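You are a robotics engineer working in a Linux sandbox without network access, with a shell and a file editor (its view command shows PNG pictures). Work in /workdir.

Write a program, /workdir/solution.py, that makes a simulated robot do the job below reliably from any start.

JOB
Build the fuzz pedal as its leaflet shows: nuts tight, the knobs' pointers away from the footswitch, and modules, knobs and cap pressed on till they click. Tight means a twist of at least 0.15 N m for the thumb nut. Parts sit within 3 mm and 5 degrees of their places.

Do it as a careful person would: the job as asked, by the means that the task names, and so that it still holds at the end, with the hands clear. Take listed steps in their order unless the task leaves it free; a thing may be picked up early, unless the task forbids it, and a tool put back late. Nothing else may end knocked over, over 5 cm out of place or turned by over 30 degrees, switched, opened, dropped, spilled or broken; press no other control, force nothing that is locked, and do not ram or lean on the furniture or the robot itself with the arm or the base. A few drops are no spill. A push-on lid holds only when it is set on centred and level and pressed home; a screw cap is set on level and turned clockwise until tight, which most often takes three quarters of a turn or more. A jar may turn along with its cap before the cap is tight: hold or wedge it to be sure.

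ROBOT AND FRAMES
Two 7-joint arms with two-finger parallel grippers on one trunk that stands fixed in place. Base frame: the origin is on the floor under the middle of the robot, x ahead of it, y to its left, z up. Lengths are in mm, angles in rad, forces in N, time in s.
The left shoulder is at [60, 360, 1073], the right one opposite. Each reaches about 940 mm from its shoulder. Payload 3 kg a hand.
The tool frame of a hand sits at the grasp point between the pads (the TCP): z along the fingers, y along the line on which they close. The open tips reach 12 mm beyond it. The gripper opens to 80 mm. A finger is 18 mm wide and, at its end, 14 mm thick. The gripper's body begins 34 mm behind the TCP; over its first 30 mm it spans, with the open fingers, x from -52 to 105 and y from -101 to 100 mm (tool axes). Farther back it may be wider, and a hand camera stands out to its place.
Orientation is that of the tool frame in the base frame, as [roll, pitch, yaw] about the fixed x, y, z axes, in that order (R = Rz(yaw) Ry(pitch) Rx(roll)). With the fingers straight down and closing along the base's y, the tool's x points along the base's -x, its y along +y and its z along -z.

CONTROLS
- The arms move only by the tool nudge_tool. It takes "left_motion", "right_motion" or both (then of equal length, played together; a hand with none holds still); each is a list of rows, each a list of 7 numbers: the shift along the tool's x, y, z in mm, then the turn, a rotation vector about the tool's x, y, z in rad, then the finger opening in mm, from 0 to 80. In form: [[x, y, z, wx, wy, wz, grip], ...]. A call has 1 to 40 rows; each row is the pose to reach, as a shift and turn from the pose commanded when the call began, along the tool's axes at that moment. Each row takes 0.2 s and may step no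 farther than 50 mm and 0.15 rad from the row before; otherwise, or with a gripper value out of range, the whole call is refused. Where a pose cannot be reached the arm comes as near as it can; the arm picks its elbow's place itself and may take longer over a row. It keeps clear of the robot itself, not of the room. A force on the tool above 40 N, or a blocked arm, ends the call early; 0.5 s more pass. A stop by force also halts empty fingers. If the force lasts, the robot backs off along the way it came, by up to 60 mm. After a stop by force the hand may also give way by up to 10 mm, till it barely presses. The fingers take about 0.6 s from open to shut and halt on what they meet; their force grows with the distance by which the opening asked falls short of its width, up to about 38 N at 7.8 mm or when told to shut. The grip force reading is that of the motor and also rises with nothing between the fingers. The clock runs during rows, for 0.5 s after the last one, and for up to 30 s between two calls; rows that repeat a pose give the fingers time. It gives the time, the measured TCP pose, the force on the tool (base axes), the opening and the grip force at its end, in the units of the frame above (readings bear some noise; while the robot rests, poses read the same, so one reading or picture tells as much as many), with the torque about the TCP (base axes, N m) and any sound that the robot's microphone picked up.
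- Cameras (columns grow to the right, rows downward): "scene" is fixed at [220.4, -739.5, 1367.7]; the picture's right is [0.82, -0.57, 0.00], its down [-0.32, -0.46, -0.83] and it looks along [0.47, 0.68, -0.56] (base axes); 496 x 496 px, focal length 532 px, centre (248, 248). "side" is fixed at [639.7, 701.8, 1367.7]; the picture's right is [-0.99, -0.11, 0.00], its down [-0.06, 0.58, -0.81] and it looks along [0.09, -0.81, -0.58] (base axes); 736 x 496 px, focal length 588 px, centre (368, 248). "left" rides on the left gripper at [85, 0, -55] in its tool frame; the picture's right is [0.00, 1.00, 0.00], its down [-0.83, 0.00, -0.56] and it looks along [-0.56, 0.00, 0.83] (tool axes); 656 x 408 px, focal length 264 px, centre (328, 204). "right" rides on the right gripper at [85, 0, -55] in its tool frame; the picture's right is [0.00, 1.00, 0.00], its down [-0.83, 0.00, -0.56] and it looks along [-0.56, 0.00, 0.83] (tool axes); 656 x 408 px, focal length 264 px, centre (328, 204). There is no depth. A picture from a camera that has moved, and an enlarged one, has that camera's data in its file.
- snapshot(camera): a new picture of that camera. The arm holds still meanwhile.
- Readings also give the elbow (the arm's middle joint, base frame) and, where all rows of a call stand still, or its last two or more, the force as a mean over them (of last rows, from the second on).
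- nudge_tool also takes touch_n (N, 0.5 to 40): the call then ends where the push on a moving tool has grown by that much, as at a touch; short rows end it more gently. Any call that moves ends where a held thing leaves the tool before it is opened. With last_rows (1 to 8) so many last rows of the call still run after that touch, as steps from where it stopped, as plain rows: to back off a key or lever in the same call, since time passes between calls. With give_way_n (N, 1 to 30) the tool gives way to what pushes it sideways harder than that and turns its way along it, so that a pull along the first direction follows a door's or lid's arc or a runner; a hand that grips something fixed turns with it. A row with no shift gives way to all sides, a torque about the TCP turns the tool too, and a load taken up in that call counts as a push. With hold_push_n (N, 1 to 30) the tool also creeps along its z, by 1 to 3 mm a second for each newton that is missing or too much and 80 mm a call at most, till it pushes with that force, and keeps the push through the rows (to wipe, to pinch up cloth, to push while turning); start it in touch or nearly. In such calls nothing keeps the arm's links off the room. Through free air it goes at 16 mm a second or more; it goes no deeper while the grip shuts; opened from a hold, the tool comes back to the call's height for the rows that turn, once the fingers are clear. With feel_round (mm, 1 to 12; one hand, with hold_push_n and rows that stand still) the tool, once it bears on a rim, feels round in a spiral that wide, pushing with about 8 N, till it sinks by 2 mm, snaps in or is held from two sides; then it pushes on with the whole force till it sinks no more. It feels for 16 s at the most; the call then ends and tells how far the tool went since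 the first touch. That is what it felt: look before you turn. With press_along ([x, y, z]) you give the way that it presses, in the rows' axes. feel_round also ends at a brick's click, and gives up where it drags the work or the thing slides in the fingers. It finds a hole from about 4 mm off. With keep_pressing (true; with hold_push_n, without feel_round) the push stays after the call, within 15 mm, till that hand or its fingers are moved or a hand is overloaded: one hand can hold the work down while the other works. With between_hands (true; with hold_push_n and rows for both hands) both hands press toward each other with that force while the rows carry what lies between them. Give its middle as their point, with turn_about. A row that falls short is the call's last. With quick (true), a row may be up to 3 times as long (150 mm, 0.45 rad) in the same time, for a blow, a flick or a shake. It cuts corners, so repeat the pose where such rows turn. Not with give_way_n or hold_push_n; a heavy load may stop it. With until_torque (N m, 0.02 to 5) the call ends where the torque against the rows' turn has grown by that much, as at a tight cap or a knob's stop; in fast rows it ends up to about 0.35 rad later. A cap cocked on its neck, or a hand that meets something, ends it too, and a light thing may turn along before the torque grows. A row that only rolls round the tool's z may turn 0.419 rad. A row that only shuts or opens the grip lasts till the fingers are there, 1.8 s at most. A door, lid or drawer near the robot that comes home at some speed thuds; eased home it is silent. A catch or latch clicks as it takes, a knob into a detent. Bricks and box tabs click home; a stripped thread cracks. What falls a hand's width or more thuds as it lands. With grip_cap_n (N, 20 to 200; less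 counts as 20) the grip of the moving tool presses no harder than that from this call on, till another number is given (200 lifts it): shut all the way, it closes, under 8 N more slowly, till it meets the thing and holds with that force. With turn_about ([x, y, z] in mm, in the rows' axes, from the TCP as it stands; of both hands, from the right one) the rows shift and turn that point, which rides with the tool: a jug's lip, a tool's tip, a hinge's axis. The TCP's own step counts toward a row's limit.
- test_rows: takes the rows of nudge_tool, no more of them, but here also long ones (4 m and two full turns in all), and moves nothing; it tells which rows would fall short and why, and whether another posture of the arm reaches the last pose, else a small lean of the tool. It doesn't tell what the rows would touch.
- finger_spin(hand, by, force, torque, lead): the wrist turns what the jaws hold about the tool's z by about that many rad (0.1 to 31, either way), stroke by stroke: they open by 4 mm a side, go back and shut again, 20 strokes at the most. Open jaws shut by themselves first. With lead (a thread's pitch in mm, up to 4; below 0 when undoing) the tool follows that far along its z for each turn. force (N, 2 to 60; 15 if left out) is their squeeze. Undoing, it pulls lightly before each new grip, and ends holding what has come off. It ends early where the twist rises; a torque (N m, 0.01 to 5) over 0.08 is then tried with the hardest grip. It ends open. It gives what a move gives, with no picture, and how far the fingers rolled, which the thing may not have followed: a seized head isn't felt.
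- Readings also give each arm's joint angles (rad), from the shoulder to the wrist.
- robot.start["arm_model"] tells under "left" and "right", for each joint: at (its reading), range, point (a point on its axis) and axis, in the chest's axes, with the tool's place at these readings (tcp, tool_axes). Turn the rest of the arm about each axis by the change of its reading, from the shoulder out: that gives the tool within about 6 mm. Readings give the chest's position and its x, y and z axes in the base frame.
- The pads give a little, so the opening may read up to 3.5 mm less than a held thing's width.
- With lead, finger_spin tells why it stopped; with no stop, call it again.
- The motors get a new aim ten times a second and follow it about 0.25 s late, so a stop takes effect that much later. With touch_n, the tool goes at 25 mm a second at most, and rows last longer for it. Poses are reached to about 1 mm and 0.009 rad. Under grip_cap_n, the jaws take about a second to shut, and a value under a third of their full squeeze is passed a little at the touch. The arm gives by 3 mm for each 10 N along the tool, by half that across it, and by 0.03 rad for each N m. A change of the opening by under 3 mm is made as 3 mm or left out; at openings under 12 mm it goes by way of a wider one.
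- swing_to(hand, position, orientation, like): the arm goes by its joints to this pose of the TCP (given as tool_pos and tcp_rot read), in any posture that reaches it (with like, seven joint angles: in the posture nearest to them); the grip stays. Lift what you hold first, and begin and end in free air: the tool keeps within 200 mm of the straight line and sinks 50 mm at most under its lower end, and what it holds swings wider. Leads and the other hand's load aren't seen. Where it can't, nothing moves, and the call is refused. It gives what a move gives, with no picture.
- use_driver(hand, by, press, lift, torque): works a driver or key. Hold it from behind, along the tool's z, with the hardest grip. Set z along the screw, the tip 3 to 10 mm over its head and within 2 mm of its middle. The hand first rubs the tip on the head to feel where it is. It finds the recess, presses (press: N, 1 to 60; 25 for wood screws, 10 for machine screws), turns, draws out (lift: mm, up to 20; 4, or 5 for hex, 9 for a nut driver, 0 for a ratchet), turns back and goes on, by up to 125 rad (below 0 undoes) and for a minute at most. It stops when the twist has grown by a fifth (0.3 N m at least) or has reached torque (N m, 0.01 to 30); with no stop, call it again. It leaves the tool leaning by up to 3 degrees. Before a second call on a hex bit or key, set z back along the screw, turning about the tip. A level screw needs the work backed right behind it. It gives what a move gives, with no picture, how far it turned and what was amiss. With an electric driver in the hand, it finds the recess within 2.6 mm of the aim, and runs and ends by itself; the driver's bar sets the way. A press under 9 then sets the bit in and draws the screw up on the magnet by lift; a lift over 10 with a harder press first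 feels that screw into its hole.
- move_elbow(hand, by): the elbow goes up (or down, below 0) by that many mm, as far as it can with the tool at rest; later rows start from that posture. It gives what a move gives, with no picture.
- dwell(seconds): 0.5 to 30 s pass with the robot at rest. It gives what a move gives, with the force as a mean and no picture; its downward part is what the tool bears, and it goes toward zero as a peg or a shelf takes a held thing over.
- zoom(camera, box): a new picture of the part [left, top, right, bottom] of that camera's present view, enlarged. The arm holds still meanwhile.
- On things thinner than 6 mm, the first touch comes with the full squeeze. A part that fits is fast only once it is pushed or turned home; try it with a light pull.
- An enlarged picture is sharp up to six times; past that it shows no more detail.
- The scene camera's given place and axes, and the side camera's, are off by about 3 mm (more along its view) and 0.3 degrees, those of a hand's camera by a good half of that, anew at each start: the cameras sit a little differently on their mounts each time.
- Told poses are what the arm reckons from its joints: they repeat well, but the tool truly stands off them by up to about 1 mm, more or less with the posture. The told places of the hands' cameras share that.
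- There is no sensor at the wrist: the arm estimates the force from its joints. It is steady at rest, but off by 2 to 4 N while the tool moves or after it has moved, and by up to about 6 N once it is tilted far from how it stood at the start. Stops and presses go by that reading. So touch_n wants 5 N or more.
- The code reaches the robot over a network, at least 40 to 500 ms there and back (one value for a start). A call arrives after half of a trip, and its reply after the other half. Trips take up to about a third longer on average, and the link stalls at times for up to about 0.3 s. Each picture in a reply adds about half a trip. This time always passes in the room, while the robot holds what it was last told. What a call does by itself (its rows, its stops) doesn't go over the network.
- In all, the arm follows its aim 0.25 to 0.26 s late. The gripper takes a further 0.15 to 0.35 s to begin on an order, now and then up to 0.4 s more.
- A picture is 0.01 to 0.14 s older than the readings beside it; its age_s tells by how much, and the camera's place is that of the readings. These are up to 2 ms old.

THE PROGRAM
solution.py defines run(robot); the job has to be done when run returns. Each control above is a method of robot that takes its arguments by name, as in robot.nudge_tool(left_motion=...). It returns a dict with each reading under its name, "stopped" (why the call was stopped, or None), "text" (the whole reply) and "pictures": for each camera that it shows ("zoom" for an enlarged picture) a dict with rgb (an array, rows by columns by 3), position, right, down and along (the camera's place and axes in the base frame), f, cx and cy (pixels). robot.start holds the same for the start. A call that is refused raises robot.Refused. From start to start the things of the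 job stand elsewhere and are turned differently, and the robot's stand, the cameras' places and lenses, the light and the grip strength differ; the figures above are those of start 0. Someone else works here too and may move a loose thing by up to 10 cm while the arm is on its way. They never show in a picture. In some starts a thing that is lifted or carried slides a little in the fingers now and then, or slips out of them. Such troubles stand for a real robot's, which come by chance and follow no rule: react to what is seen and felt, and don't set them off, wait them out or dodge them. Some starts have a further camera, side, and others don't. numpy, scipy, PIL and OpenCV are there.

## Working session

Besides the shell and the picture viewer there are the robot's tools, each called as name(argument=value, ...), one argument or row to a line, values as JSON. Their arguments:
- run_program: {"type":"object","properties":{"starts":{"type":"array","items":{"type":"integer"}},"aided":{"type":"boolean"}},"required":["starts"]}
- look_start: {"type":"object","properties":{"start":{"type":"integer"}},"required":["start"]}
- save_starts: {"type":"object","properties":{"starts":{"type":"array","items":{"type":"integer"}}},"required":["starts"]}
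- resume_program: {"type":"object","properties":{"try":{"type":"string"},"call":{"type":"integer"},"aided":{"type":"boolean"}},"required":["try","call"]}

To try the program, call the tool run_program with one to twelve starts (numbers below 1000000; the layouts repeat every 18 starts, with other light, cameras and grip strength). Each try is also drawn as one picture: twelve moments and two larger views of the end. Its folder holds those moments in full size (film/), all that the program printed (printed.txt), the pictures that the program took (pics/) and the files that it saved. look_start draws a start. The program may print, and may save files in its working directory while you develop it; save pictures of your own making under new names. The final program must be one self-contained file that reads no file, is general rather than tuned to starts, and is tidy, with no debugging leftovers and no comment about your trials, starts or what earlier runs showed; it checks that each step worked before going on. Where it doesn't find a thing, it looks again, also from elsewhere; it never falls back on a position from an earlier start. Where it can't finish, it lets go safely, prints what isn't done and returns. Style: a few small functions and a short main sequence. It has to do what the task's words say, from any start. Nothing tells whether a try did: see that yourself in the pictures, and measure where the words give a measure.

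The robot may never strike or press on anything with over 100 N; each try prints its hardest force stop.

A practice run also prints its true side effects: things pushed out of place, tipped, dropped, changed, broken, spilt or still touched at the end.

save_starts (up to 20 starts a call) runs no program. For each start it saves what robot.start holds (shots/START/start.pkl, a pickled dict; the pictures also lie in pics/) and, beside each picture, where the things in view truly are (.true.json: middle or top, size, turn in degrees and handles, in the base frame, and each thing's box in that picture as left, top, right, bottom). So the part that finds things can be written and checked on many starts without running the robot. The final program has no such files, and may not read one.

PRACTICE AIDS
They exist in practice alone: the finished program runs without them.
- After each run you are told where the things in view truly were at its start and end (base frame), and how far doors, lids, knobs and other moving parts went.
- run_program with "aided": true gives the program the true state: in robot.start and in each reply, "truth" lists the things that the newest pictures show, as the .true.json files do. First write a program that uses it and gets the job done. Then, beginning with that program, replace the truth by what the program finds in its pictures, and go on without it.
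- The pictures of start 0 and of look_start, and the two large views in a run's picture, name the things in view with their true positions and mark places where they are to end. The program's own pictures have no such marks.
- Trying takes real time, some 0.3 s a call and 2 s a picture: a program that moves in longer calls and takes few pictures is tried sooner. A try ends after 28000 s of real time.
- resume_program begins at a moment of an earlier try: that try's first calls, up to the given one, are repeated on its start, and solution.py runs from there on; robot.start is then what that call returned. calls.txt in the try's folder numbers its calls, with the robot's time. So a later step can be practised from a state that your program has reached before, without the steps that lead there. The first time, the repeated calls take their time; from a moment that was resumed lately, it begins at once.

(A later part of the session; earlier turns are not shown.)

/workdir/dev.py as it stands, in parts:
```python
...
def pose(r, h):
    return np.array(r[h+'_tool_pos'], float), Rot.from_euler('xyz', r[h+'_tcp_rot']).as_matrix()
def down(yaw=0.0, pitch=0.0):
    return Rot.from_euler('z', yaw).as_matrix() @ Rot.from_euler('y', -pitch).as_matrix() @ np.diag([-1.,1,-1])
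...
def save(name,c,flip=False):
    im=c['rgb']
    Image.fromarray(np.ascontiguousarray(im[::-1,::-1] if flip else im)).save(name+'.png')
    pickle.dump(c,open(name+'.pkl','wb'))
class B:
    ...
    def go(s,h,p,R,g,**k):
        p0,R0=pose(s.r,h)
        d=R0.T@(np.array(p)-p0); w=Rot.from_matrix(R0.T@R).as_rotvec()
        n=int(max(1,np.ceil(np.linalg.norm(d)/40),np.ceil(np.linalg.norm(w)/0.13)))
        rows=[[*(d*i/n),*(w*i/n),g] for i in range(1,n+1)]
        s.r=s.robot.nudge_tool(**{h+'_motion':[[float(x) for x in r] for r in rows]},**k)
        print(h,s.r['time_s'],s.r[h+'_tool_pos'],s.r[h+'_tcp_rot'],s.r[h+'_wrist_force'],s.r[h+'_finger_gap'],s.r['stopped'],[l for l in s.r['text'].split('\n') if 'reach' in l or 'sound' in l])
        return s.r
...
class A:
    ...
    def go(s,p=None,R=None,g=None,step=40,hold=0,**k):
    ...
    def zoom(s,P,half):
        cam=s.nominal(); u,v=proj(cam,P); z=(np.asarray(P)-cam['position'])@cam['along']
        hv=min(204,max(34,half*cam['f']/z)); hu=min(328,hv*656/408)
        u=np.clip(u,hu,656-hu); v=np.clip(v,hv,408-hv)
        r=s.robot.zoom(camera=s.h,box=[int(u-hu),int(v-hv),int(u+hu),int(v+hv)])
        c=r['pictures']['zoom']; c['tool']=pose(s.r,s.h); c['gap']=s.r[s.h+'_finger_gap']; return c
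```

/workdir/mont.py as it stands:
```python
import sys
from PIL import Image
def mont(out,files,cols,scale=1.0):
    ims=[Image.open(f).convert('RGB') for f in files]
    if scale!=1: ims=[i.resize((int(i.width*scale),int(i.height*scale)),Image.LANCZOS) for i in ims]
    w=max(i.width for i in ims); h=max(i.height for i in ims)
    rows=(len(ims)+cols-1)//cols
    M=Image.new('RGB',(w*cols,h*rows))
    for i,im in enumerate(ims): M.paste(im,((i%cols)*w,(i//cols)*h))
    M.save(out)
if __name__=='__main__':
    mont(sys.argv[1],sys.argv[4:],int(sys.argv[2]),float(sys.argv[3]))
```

run_program(
  starts=[0],
)

```text
start 0: the program ran to its end; ended at 63 s after 39 calls; force stops 0; side effects: none; picture: runs/006_start0/film.png
truly, at the start (base frame, mm): nine volt battery middle [709.0, 253.0, 757.0], turned 131.0 degrees; circuit board middle [882.0, 210.0, 774.0], turned 150.0 degrees; pedal lid middle [879.0, -303.0, 765.0], turned 85.0 degrees; red clipping module middle [639.0, 119.0, 754.0], turned -80.0 degrees; yellow clipping module middle [719.0, -164.0, 754.0], turned 115.0 degrees; thumb nut middle [609.0, -64.0, 754.0], turned -122.0 degrees; thumb nut middle [705.0, -345.0, 754.0], turned -27.0 degrees; pedal knob middle [633.0, -171.0, 756.0], turned -54.0 degrees; pedal knob middle [773.0, -227.0, 756.0], turned 81.0 degrees; pedal knob middle [737.0, -481.0, 756.0], turned -42.0 degrees; footswitch cap middle [621.0, -1.0, 754.0], turned 114.0 degrees; pedal board middle [753.0, -114.0, 748.0], turned -90.0 degrees; pedal case middle [808.0, -114.0, 776.0], turned -90.0 degrees
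truly, at the end (base frame, mm): nine volt battery middle [709.0, 253.0, 757.0], turned 131.0 degrees; circuit board middle [882.0, 210.0, 774.0], turned 150.0 degrees; pedal lid middle [879.0, -303.0, 765.0], turned 85.0 degrees; red clipping module middle [639.0, 119.0, 754.0], turned -80.0 degrees; yellow clipping module middle [719.0, -164.0, 754.0], turned 115.0 degrees; thumb nut middle [609.0, -64.0, 754.0], turned -122.0 degrees; thumb nut middle [705.0, -345.0, 754.0], turned -27.0 degrees; pedal knob middle [633.0, -171.0, 756.0], turned -54.0 degrees; pedal knob middle [773.0, -227.0, 756.0], turned 81.0 degrees; pedal knob middle [737.0, -481.0, 756.0], turned -42.0 degrees; footswitch cap middle [621.0, -1.0, 754.0], turned 114.0 degrees; pedal board middle [753.0, -114.0, 748.0], turned -90.0 degrees; pedal case middle [808.0, -114.0, 776.0], turned -90.0 degrees
0.1] err [-0.5  0.5  0.1] [-1.59  0.   -3.59] F [-0.1, 2.2, 0.0] T [-0.23, 0.16, -0.26] g 80.1 0.0 None []
right 27.2 [ 681.5 -114.8  850.3] err [-0.3  0.4  0.3] [-1.59  0.   -3.59] F [0.7, 2.9, 1.0] T [-0.38, 0.06, -0.09] g 80.1 0.0 None []
right 28.7 [ 681.6 -114.8  850.4] err [-0.2  0.4  0.4] [-1.59  0.   -3.59] F [0.7, 2.9, 1.1] T [-0.38, 0.05, -0.09] g 80.1 0.1 None []
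right 30.7 [721.4 -74.5 849.6] err [-0.4  0.7 -0.4] [-1.59  0.   -3.59] F [0.7, 0.0, 1.7] T [-0.07, 0.05, -0.03] g 80.1 0.0 None []
right 32.1 [721.4 -74.5 849.6] err [-0.4  0.7 -0.4] [-1.59  0.   -3.59] F [0.7, 0.0, 1.6] T [-0.06, 0.05, -0.03] g 80.1 0.0 None []
right 36.0 [ 681.6 -114.7  849.7] err [-0.2  0.5 -0.3] [ 0.11  1.59 -0.41] F [0.1, 1.5, 1.7] T [-0.2, 0.06, -0.16] g 80.1 0.0 None []
right 37.5 [ 681.6 -114.7  849.6] err [-0.2  0.5 -0.4] [ 0.11  1.59 -0.41] F [0.1, 1.3, 1.7] T [-0.18, 0.06, -0.15] g 80.1 0.1 None []
right 41.8 [ 681.7 -114.9  849.8] err [-0.1  0.3 -0.2] [1.59 3.   3.59] F [0.2, -0.9, -1.2] T [0.09, 0.19, -0.18] g 80.1 0.0 None []
right 43.2 [ 681.7 -114.9  849.8] err [-0.1  0.3 -0.2] [1.59 3.   3.59] F [0.3, -0.9, -1.2] T [0.09, 0.18, -0.19] g 80.1 0.1 None []
dict_keys(['stopped', 'text', 'taken', 'pictures']) taken
[ 85.96  -0.11 -54.44] [-0.  1. -0.] [-0.8263, -0.0038, -0.5633] [-0.5633, -0.0021, 0.8263]
right 46.5 [ 600.1 -113.6  850.1] err [0.1 0.4 0.1] [1.59 3.   3.59] F [0.7, 1.5, 0.5] T [-0.26, 0.15, -0.17] g 80.1 0.1 None []
right 48.3 [ 600.1 -113.6  850.2] err [0.1 0.4 0.2] [1.59 3.   3.59] F [0.5, 1.6, 0.5] T [-0.26, 0.14, -0.18] g 80.1 0.0 None []
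right 52.2 [ 600.1 -113.6  850.2] err [0.1 0.4 0.2] [1.59 3.   3.59] F [0.6, 1.5, 0.6] T [-0.27, 0.15, -0.17] g 39.9 0.0 None []
right 56.0 [ 600.1 -113.6  850.2] err [0.1 0.4 0.2] [1.59 3.   3.59] F [0.7, 1.5, 0.5] T [-0.27, 0.16, -0.17] g 15.9 0.0 None []
right 60.0 [ 600.1 -113.6  850.2] err [0.1 0.4 0.2] [1.59 3.   3.59] F [0.6, 1.5, 0.5] T [-0.27, 0.15, -0.18] g 0.0 29.8 None []
right hand would fall short: row 1 (row 1: the arm is stretched; short by 71.0 mm and 0.0 rad; no clear posture reaches the last pose from here)
{'stopped': None, 'text': 'right hand would fall short: row 1 (row 1: joint 7 at its end (1 is at the shoulder); short by 0.0 mm and 0.611 rad; another posture of the arm reaches the last pose)', 'right hand would fall short': 'row 1 (row 1: joint 7 at its end (1 is at the shoulder); short by 0.0 mm and 0.611 rad; another posture of the arm reaches the last pose)', 'pictures': {}}
```

```bash
cd /workdir/runs/006_start0; head -18 printed.txt | cut -c1-130; python3 ../../mont.py /workdir/v/b.png 3 1 f80.png f40.png f16.png fz80.png fz40.png fz0.png
```

```text
left 2.7 [ 500.9  399.4 1000.1] err [ 0.9 -0.6  0.1] [ 0.41 -0.   -1.59] F [0.0, 1.4, -0.3] T [-0.09, -0.02, -0.3] g 80.1 0.0 None
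right 5.2 [ 679.3 -112.8  900.1] err [-0.7  1.2  0.1] [-3.59  4.01 -3.59] F [0.1, 0.1, 0.0] T [-0.02, 0.11, -0.05] g 80.1 0.0 None
right 6.7 [ 680.1 -113.4  899.7] err [ 0.1  0.6 -0.3] [-1.59  0.   -3.59] F [0.5, -0.7, 1.0] T [-0.06, 0.18, -0.23] g 80.1 0.0 Non
right 8.2 [ 680.1 -113.4  899.7] err [ 0.1  0.6 -0.3] [-1.59  0.   -3.59] F [0.4, -0.8, 0.9] T [-0.04, 0.17, -0.23] g 80.1 0.0 Non
right 11.1 [ 680.1 -113.4  899.7] err [ 0.1  0.6 -0.3] [-1.59  0.   -3.59] F [0.6, -0.8, 0.9] T [-0.05, 0.19, -0.23] g 80.1 0.0 No
right 12.4 [ 680.1 -113.4  899.7] err [-0.2  0.6 -0.3] [-1.59  0.   -3.59] F [0.5, -0.7, 0.9] T [-0.06, 0.17, -0.23] g 80.1 0.0 No
right 13.5 [ 680.1 -113.4  899.7] err [-0.5  0.6 -0.3] [-1.59  0.   -3.59] F [0.5, -0.6, 0.9] T [-0.07, 0.17, -0.22] g 80.1 0.1 No
right 14.7 [ 680.1 -113.4  899.7] err [-0.8  0.6 -0.3] [-1.59  0.   -3.59] F [0.5, -0.7, 0.8] T [-0.07, 0.18, -0.22] g 80.1 0.1 No
right 15.8 [ 681.  -113.2  900. ] err [-0.2  0.8  0. ] [-1.59  0.   -3.59] F [-1.2, -0.3, -0.3] T [0.03, 0.04, -0.29] g 80.1 0.0 N
right 17.0 [ 681.  -113.2  900. ] err [-0.5  0.8  0. ] [-1.59  0.   -3.59] F [-1.2, -0.3, -0.4] T [0.03, 0.04, -0.29] g 80.1 0.1 N
right 18.1 [ 681.7 -114.1  899.9] err [-0.1 -0.1 -0.1] [-1.59  0.   -3.59] F [-0.6, 0.6, -0.5] T [-0.03, 0.09, -0.3] g 80.1 0.1 No
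right 19.9 [ 681.7 -114.   899.9] err [-0.1  0.3 -0.1] [-1.59  0.   -3.59] F [-0.8, 0.6, -0.4] T [-0.03, 0.06, -0.31] g 80.1 0.1 N
right 21.6 [ 681.7 -114.   899.9] err [-0.1  0.6 -0.1] [-1.59  0.   -3.59] F [-0.7, 0.5, -0.4] T [-0.02, 0.07, -0.3] g 80.1 0.1 No
right 23.4 [ 681.7 -114.   899.9] err [-0.1  0.9 -0.1] [-1.59  0.   -3.59] F [-0.6, 0.5, -0.4] T [-0.03, 0.08, -0.3] g 80.1 0.2 No
right 25.1 [ 681.3 -114.7  900.1] err [-0.5  0.5  0.1] [-1.59  0.   -3.59] F [-0.1, 2.2, 0.0] T [-0.23, 0.16, -0.26] g 80.1 0.0 No
right 27.2 [ 681.5 -114.8  850.3] err [-0.3  0.4  0.3] [-1.59  0.   -3.59] F [0.7, 2.9, 1.0] T [-0.38, 0.06, -0.09] g 80.1 0.0 Non
right 28.7 [ 681.6 -114.8  850.4] err [-0.2  0.4  0.4] [-1.59  0.   -3.59] F [0.7, 2.9, 1.1] T [-0.38, 0.05, -0.09] g 80.1 0.1 Non
right 30.7 [721.4 -74.5 849.6] err [-0.4  0.7 -0.4] [-1.59  0.   -3.59] F [0.7, 0.0, 1.7] T [-0.07, 0.05, -0.03] g 80.1 0.0 None [
```

View /workdir/v/b.png

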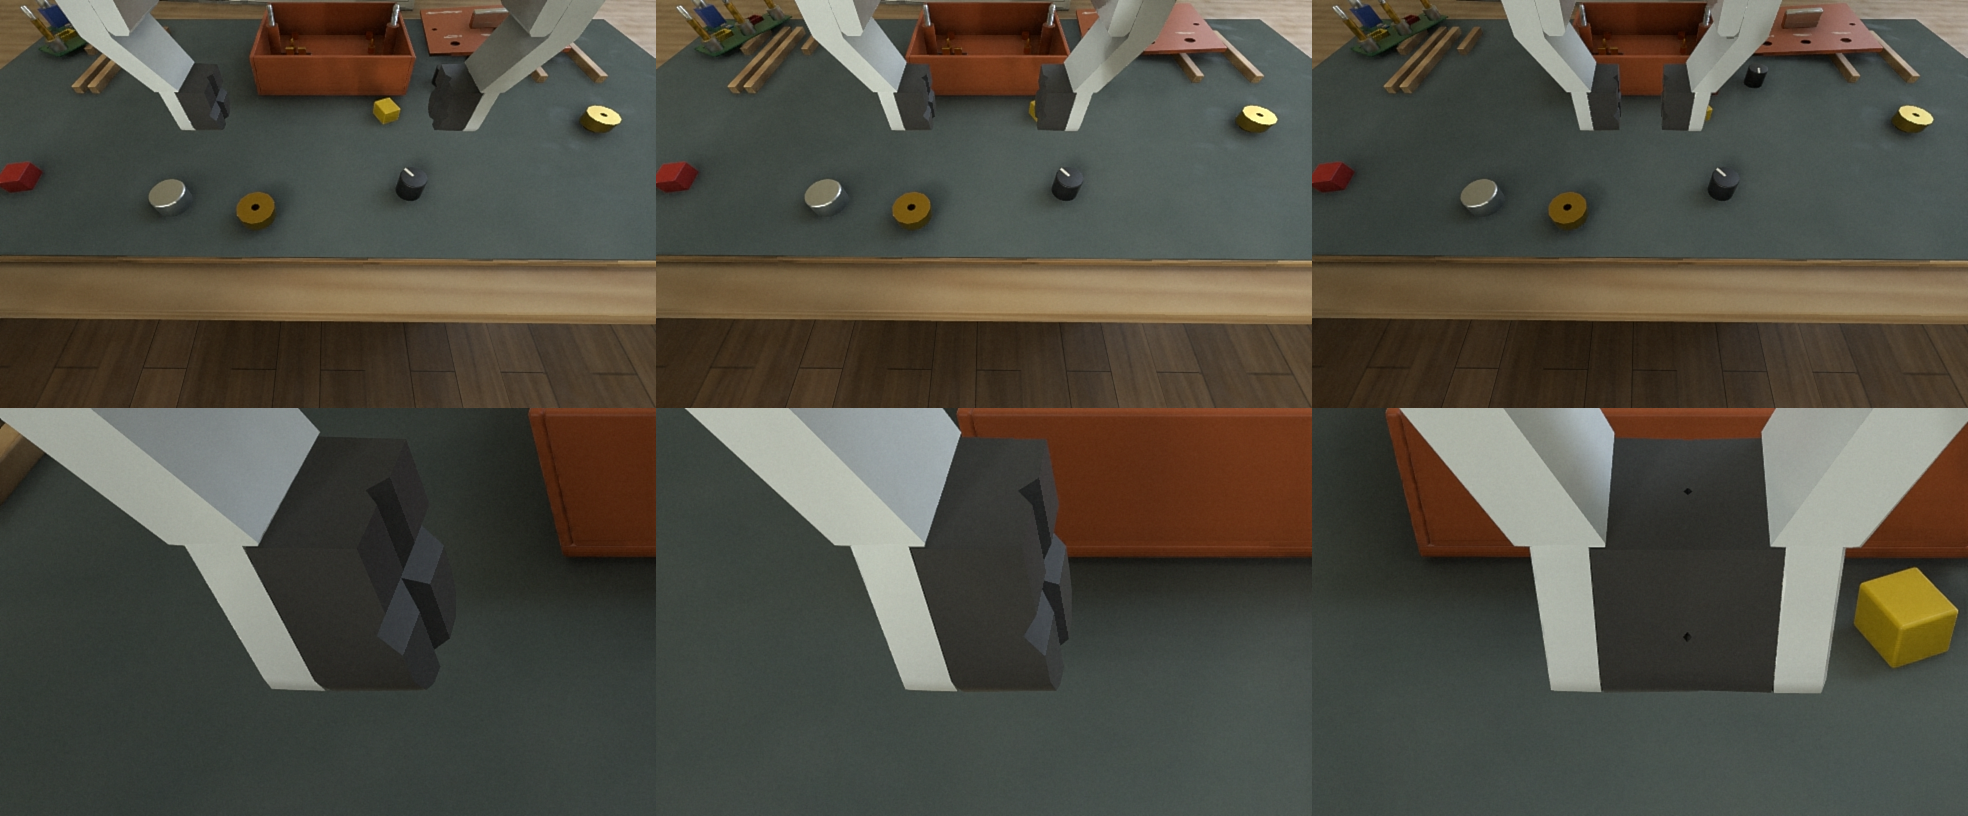

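```bash
cd /workdir; cat > solution.py <<'E'
import sys; sys.path.insert(0,'/workdir')
from dev import *
def run(robot):
    L=A(robot,'left'); R=A(robot,'right'); L.quiet=R.quiet=True
    T=robot.start['truth']; D=[]
    def get(n): return [np.array(t['centre']) for t in T if t['name']==n]
    L.go([500,420,1000],down()); R.go([500,-420,1000],down())
    def views(a,name,P,half,yaws,back,up):
        for y in yaws:
            Rm=down(y)
            p=P+Rm[:,0]*back+[0,0,up]
            a.go([p[0],p[1],max(p[2],880)],Rm); a.go(p,hold=3)
            c=a.zoom(P,half); c['name']=name; c['hand']=a.h; c['P']=P; D.append(c)
            a.go([p[0],p[1],max(p[2],880)])
    def fingers(a):
        for g in (80,30,0):
            a.go(g=g,hold=4); p,Rm=pose(a.r,a.h)
            c=a.zoom(p+Rm@[9,0,-8],max(28,(g/2+25)*408/656)); c['name']='fingers'; c['hand']=a.h; D.append(c)
        a.go(g=80)
    brd=get('circuit board')[0]; lid=get('pedal lid')[0]
    L.go([650,250,900]); fingers(L)
    if brd[0]<800: views(L,'board',brd,62,[1.2,0,-1.0,-2.0,-3.1],-15,105)
    b=get('nine volt battery')[0]
    views(L,'battery',b,30,[1.2,0,-1.5,-3.0],0,75)
    m=get('red clipping module')[0]
    if m[1]>0: views(L,'red',m,16,[1.0,-1.0,-2.6],0,65)
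    L.go([500,420,1000],down())
    R.go([650,-250,900]); fingers(R)
    cs=get('pedal case')
    if cs and cs[0][1]<-100: views(R,'case',cs[0]-[0,0,5],75,[-1.2,0,1.2,2.2,3.2],-5,125)
    if lid[0]<700: views(R,'lid',lid,75,[-1,0.3,1.5,2.5,3.6],-10,130)
    for n,k in (('pedal knob','knob'),('thumb nut','nut'),('footswitch cap','cap'),('yellow clipping module','yellow')):
        c=[p for p in get(n) if np.hypot(p[0]-60,p[1]+360)<760]
        if c: views(R,k,min(c,key=lambda p:p[0]),17,[-0.7,1.2,3.0],0,65)
    pickle.dump(D,open('data.pkl','wb'))
E
```

```text
(no output)
```

run_program(
  starts=[0,6,7],
  aided=true,
)

```text
start 0: the program ran to its end; ended at 205 s after 115 calls; force stops 0; side effects: none; picture: runs/007_start0/film.png
truly, at the start (base frame, mm): nine volt battery middle [709.0, 253.0, 757.0], turned 131.0 degrees; circuit board middle [882.0, 210.0, 774.0], turned 150.0 degrees; pedal lid middle [879.0, -303.0, 765.0], turned 85.0 degrees; red clipping module middle [639.0, 119.0, 754.0], turned -80.0 degrees; yellow clipping module middle [719.0, -164.0, 754.0], turned 115.0 degrees; thumb nut middle [609.0, -64.0, 754.0], turned -122.0 degrees; thumb nut middle [705.0, -345.0, 754.0], turned -27.0 degrees; pedal knob middle [633.0, -171.0, 756.0], turned -54.0 degrees; pedal knob middle [773.0, -227.0, 756.0], turned 81.0 degrees; pedal knob middle [737.0, -481.0, 756.0], turned -42.0 degrees; footswitch cap middle [621.0, -1.0, 754.0], turned 114.0 degrees; pedal board middle [753.0, -114.0, 748.0], turned -90.0 degrees; pedal case middle [808.0, -114.0, 776.0], turned -90.0 degrees
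truly, at the end (base frame, mm): nine volt battery middle [709.0, 253.0, 757.0], turned 131.0 degrees; circuit board middle [882.0, 210.0, 774.0], turned 150.0 degrees; pedal lid middle [879.0, -303.0, 765.0], turned 85.0 degrees; red clipping module middle [639.0, 119.0, 754.0], turned -80.0 degrees; yellow clipping module middle [719.0, -164.0, 754.0], turned 115.0 degrees; thumb nut middle [609.0, -64.0, 754.0], turned -122.0 degrees; thumb nut middle [705.0, -345.0, 754.0], turned -27.0 degrees; pedal knob middle [633.0, -171.0, 756.0], turned -54.0 degrees; pedal knob middle [773.0, -227.0, 756.0], turned 81.0 degrees; pedal knob middle [737.0, -481.0, 756.0], turned -42.0 degrees; footswitch cap middle [621.0, -1.0, 754.0], turned 114.0 degrees; pedal board middle [753.0, -114.0, 748.0], turned -90.0 degrees; pedal case middle [808.0, -114.0, 776.0], turned -90.0 degrees; pedal leaflet middle [1086.0, -34.0, 873.0], turned -96.0 degrees

start 6: the program ran to its end; ended at 165 s after 103 calls; force stops 0; side effects: none; picture: runs/007_start6/film.png
truly, at the start (base frame, mm): nine volt battery middle [759.0, 325.0, 757.0], turned 164.0 degrees; circuit board middle [628.0, 312.0, 770.0], turned 165.0 degrees; pedal lid middle [823.0, -259.0, 767.0], turned -90.0 degrees; red clipping module middle [665.0, -45.0, 754.0], turned -180.0 degrees; yellow clipping module middle [606.0, 158.0, 754.0], turned -155.0 degrees; thumb nut middle [834.0, 137.0, 754.0], turned -150.0 degrees; thumb nut middle [644.0, -197.0, 754.0], turned 175.0 degrees; pedal knob middle [625.0, -263.0, 756.0], turned -113.0 degrees; pedal knob middle [616.0, -47.0, 756.0], turned -179.0 degrees; pedal knob middle [732.0, -277.0, 756.0], turned -64.0 degrees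; footswitch cap middle [784.0, -153.0, 754.0], turned -23.0 degrees; pedal board middle [753.0, -14.0, 748.0], turned -90.0 degrees; pedal case middle [808.0, -14.0, 776.0], turned -90.0 degrees
truly, at the end (base frame, mm): nine volt battery middle [759.0, 325.0, 757.0], turned 164.0 degrees; circuit board middle [628.0, 312.0, 770.0], turned 165.0 degrees; pedal lid middle [823.0, -259.0, 767.0], turned -90.0 degrees; red clipping module middle [665.0, -45.0, 754.0], turned -180.0 degrees; yellow clipping module middle [606.0, 158.0, 754.0], turned -155.0 degrees; thumb nut middle [834.0, 137.0, 754.0], turned -150.0 degrees; thumb nut middle [644.0, -197.0, 754.0], turned 175.0 degrees; pedal knob middle [625.0, -263.0, 756.0], turned -113.0 degrees; pedal knob middle [616.0, -47.0, 756.0], turned -179.0 degrees; pedal knob middle [732.0, -277.0, 756.0], turned -64.0 degrees; footswitch cap middle [784.0, -153.0, 754.0], turned -23.0 degrees; pedal board middle [753.0, -14.0, 748.0], turned -90.0 degrees; pedal case middle [808.0, -14.0, 776.0], turned -90.0 degrees

start 7: the program ran to its end; ended at 160 s after 115 calls; force stops 0; side effects: none; picture: runs/007_start7/film.png
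truly, at the start (base frame, mm): nine volt battery middle [749.0, 367.0, 757.0], turned -31.0 degrees; circuit board middle [898.0, 339.0, 776.0], turned 3.0 degrees; pedal lid middle [640.0, 94.0, 759.0], turned -173.0 degrees; red clipping module middle [873.0, 230.0, 754.0], turned 71.0 degrees; yellow clipping module middle [678.0, -2.0, 754.0], turned 53.0 degrees; thumb nut middle [617.0, -111.0, 754.0], turned 166.0 degrees; thumb nut middle [600.0, 380.0, 754.0], turned -8.0 degrees; pedal knob middle [869.0, -29.0, 756.0], turned 91.0 degrees; pedal knob middle [718.0, -3.0, 756.0], turned 127.0 degrees; pedal knob middle [752.0, -245.0, 756.0], turned 179.0 degrees; footswitch cap middle [632.0, -34.0, 754.0], turned -31.0 degrees; pedal board middle [753.0, 86.0, 748.0], turned -90.0 degrees; pedal case middle [808.0, 86.0, 776.0], turned -90.0 degrees
truly, at the end (base frame, mm): nine volt battery middle [749.0, 367.0, 757.0], turned -31.0 degrees; circuit board middle [898.0, 339.0, 776.0], turned 3.0 degrees; pedal lid middle [661.0, 115.0, 759.0], turned -173.0 degrees; red clipping module middle [873.0, 230.0, 754.0], turned 71.0 degrees; yellow clipping module middle [678.0, -2.0, 754.0], turned 53.0 degrees; thumb nut middle [617.0, -111.0, 754.0], turned 166.0 degrees; thumb nut middle [600.0, 380.0, 754.0], turned -8.0 degrees; pedal knob middle [869.0, -29.0, 756.0], turned 91.0 degrees; pedal knob middle [718.0, -3.0, 756.0], turned 127.0 degrees; pedal knob middle [752.0, -245.0, 756.0], turned 179.0 degrees; footswitch cap middle [632.0, -34.0, 754.0], turned -31.0 degrees; pedal board middle [753.0, 86.0, 748.0], turned -90.0 degrees; pedal case middle [808.0, 86.0, 776.0], turned -90.0 degrees; pedal leaflet middle [1063.0, 205.0, 873.0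], turned -90.0 degrees
```

```bash
cd /workdir; python3 - <<'E'
from dev import *
from mont import mont
fs=[]
for s,n,idx in ((6,'board',(1,2,3,4)),(7,'lid',(1,3))):
    D=[c for c in pickle.load(open(f'runs/007_start{s}/data.pkl','rb')) if c['name']==n]
    for i in idx:
        Image.fromarray(D[i]['rgb']).save(f'v/t{len(fs)}.png'); fs.append(f'v/t{len(fs)}.png')
mont('v/a.png',fs,2,1.5)
for s in (0,6,7):
  for c in pickle.load(open(f'runs/007_start{s}/data.pkl','rb'))[:8]:
    p,R=c['tool']
    if s==0: print(c['name'],c['hand'],R.T@(c['position']-p),c['position']-p-R@[85,0,-55])
E
```

```text
fingers left [ 84.9   -0.01 -55.  ] [ 0.1  -0.01  0.  ]
fingers left [ 84.9   -0.01 -54.9 ] [ 0.1  -0.01 -0.1 ]
fingers left [ 84.9   -0.11 -54.9 ] [ 0.1  -0.11 -0.1 ]
battery left [ 85.23  -0.32 -55.17] [ 0.22 -0.33  0.17]
battery left [ 84.79   0.06 -54.87] [ 0.21  0.06 -0.13]
battery left [ 85.15   0.34 -54.98] [ 0.33  0.18 -0.02]
battery left [ 85.19   0.2  -55.03] [ 0.22 -0.17  0.03]
red left [ 85.36  -0.09 -54.83] [ 0.1  -0.35 -0.17]
```

View /workdir/v/a.png

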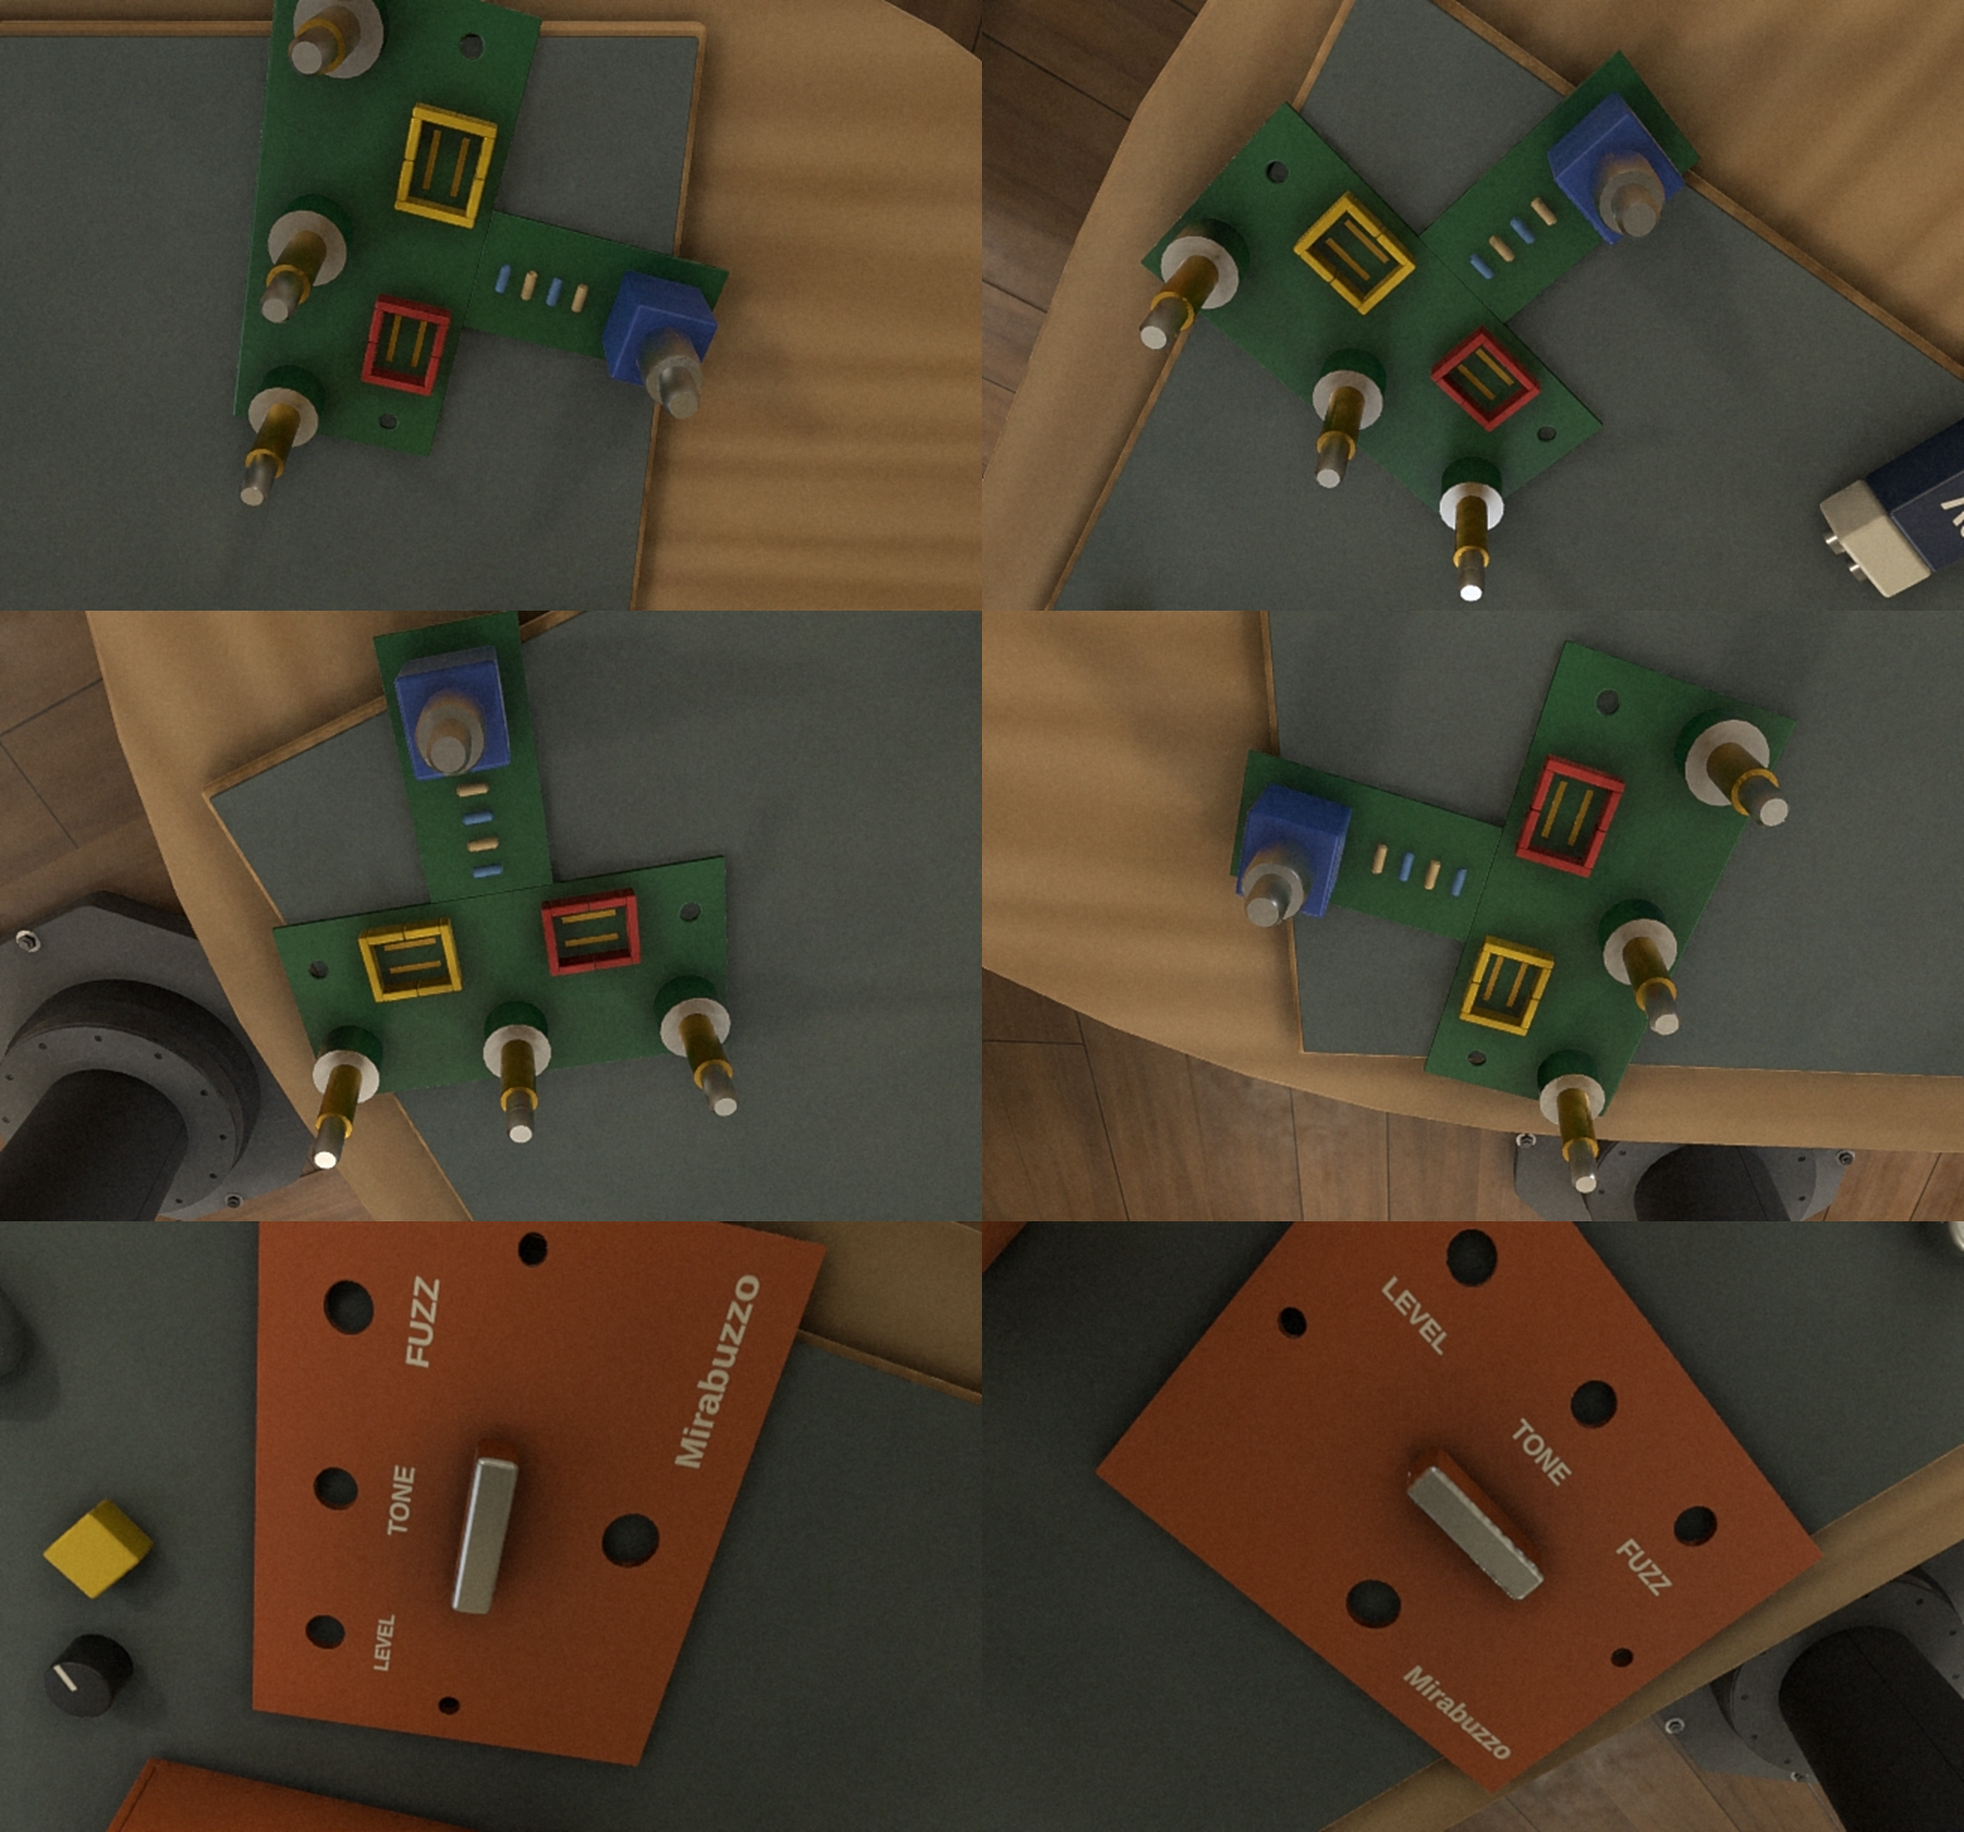

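```bash
cd /workdir; python3 - <<'E'
from dev import *
a=np.radians(34.25)
M=np.array([[0,1,0],[-np.cos(a),0,-np.sin(a)],[-np.sin(a),0,np.cos(a)]]).T
for s in (0,7):
  for c in pickle.load(open(f'runs/007_start{s}/data.pkl','rb')):
    p,R=c['tool']
    Rc=np.array([c['right'],c['down'],c['along']]).T
    Rt=Rc@M.T
    if c['hand']=='right' and c['name'] in ('fingers','case','lid','knob','nut'): print(s,c['name'],p,'tool',R.T@(c['position']-p)-[85,0,-55],'base',c['position']-p-R@[85,0,-55],'via cam',c['position']-Rt@[85,0,-55]-p,'rot',Rot.from_matrix(R.T@Rt).as_rotvec()*1000)
E
```

```text
0 fingers [ 650.6 -249.7  899.8] tool [ 1.2 -0.3  0.7] base [-1.2  -0.29 -0.7 ] via cam [-1.21 -0.53 -0.72] rot [-0.13  0.23  2.9 ]
0 fingers [ 650.6 -249.7  899.7] tool [ 1.2 -0.3  0.6] base [-1.2  -0.29 -0.6 ] via cam [-1.21 -0.53 -0.62] rot [-0.13  0.23  2.9 ]
0 fingers [ 650.6 -249.7  899.7] tool [ 1.2 -0.3  0.6] base [-1.2  -0.29 -0.6 ] via cam [-1.21 -0.54 -0.62] rot [-0.16  0.23  2.94]
0 case [ 809.6 -118.1  896. ] tool [ 0.33 -0.78  0.73] base [-0.85  0.02 -0.73] via cam [-1.14 -0.1  -0.74] rot [-0.18  0.07  3.85]
0 case [ 812.7 -113.4  895.7] tool [0.89 0.18 0.43] base [-0.89  0.18 -0.43] via cam [-0.95 -0.1  -0.52] rot [-0.48  1.07  3.51]
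0 case [ 810.  -108.3  895.9] tool [0.79 0.47 0.77] base [-0.73 -0.57 -0.77] via cam [-0.36 -0.69 -0.73] rot [ 0.6  -0.46  4.12]
0 case [ 805.3 -108.8  896.1] tool [-0.29  0.65  0.55] base [-0.69 -0.14 -0.55] via cam [-0.41 -0.08 -0.75] rot [-0.21  2.23  3.27]
0 case [ 803.  -113.4  896.3] tool [-0.75  0.15  0.67] base [-0.74 -0.19 -0.67] via cam [-0.64  0.03 -0.84] rot [-0.46  1.99  2.88]
0 knob [ 632.2 -170.4  820.8] tool [-0.42 -0.92  0.63] base [-0.96 -0.31 -0.63] via cam [-1.27 -0.24 -0.68] rot [-0.51  0.61  4.06]
0 knob [ 633.3 -170.7  821.4] tool [ 0.19 -0.93  0.73] base [-0.93  0.19 -0.73] via cam [-1.23  0.25 -0.81] rot [-0.57  0.88  3.99]
0 knob [ 633.5 -171.2  820.8] tool [-0.81  0.12  0.7 ] base [-0.82  0.   -0.7 ] via cam [-0.75  0.25 -0.76] rot [-0.07  0.66  3.04]
0 nut [609.4 -64.4 818.7] tool [-0.03 -0.83  0.67] base [-0.83 -0.11 -0.67] via cam [-1.17 -0.11 -0.71] rot [0.08 0.49 3.9 ]
0 nut [609.  -64.  818.9] tool [ 0.13 -0.76  0.57] base [-0.77  0.02 -0.57] via cam [-1.13 -0.02 -0.58] rot [-0.81  0.14  4.71]
0 nut [608.9 -64.3 819.5] tool [-0.79  0.4   0.87] base [-0.84 -0.28 -0.87] via cam [-0.74 -0.07 -0.96] rot [-0.63  1.12  3.04]
7 fingers [ 649.7 -249.9  899.6] tool [0.2  0.83 0.5 ] base [-0.2   0.83 -0.5 ] via cam [-0.29  0.82 -0.65] rot [-0.6   1.73  0.54]
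7 fingers [ 649.7 -249.9  899.6] tool [0.2  0.83 0.5 ] base [-0.2   0.83 -0.5 ] via cam [-0.3   0.82 -0.65] rot [-0.6   1.81  0.54]
7 fingers [ 649.7 -249.9  899.6] tool [0.2  0.83 0.5 ] base [-0.2   0.83 -0.5 ] via cam [-0.29  0.82 -0.65] rot [-0.6   1.73  0.59]
7 lid [645.4  85.9 889.1] tool [ 0.72 -0.07  0.5 ] base [-0.44  0.57 -0.5 ] via cam [-0.6   0.57 -0.64] rot [2.13 1.55 0.11]
7 lid [650.   97.5 889.4] tool [0.26 0.61 0.63] base [-0.42  0.5  -0.63] via cam [-0.54  0.28 -0.91] rot [0.41 3.23 1.84]
7 lid [641.2 104.4 889.5] tool [-0.6   0.83  0.54] base [-0.78  0.66 -0.54] via cam [-0.66  0.56 -0.67] rot [-0.46  1.53  1.83]
7 lid [632.4 100.1 889.2] tool [-0.73 -0.08  0.67] base [-0.54  0.5  -0.67] via cam [-0.61  0.44 -0.62] rot [-2.13 -0.5   0.29]
7 lid [631.   90.3 889.1] tool [-0.06 -0.71  0.57] base [-0.36  0.61 -0.57] via cam [-0.41  0.63 -0.51] rot [ 0.23 -0.67  0.25]
7 knob [682.4  35.  880. ] tool [ 0.61 -0.35  0.2 ] base [-0.36  0.6  -0.2 ] via cam [-0.46  0.56 -0.14] rot [ 0.49 -0.71  0.92]
7 knob [685.1  30.8 877.4] tool [ 0.69 -0.87  0.06] base [-0.87  0.68 -0.06] via cam [-0.97  0.75 -0.16] rot [1.11 1.17 0.4 ]
7 knob [718.6  -2.6 821.1] tool [-0.61 -0.79  0.46] base [-0.48  0.87 -0.45] via cam [-0.47  0.81 -0.48] rot [-1.44  0.29  0.21]
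7 nut [ 617.2 -110.5  819.4] tool [ 0.82 -0.47  0.7 ] base [-0.51  0.8  -0.69] via cam [-0.62  0.82 -0.74] rot [0.77 0.53 0.79]
7 nut [ 616.7 -111.4  819. ] tool [ 0.64 -0.27  0.6 ] base [-0.32  0.62 -0.59] via cam [-0.6  0.6 -0.6] rot [1.87 0.1  2.1 ]
7 nut [ 616.7 -111.2  818.7] tool [-0.35 -0.51  0.2 ] base [-0.28  0.55 -0.2 ] via cam [-0.31  0.67 -0.14] rot [-0.1  -0.73  1.35]
```

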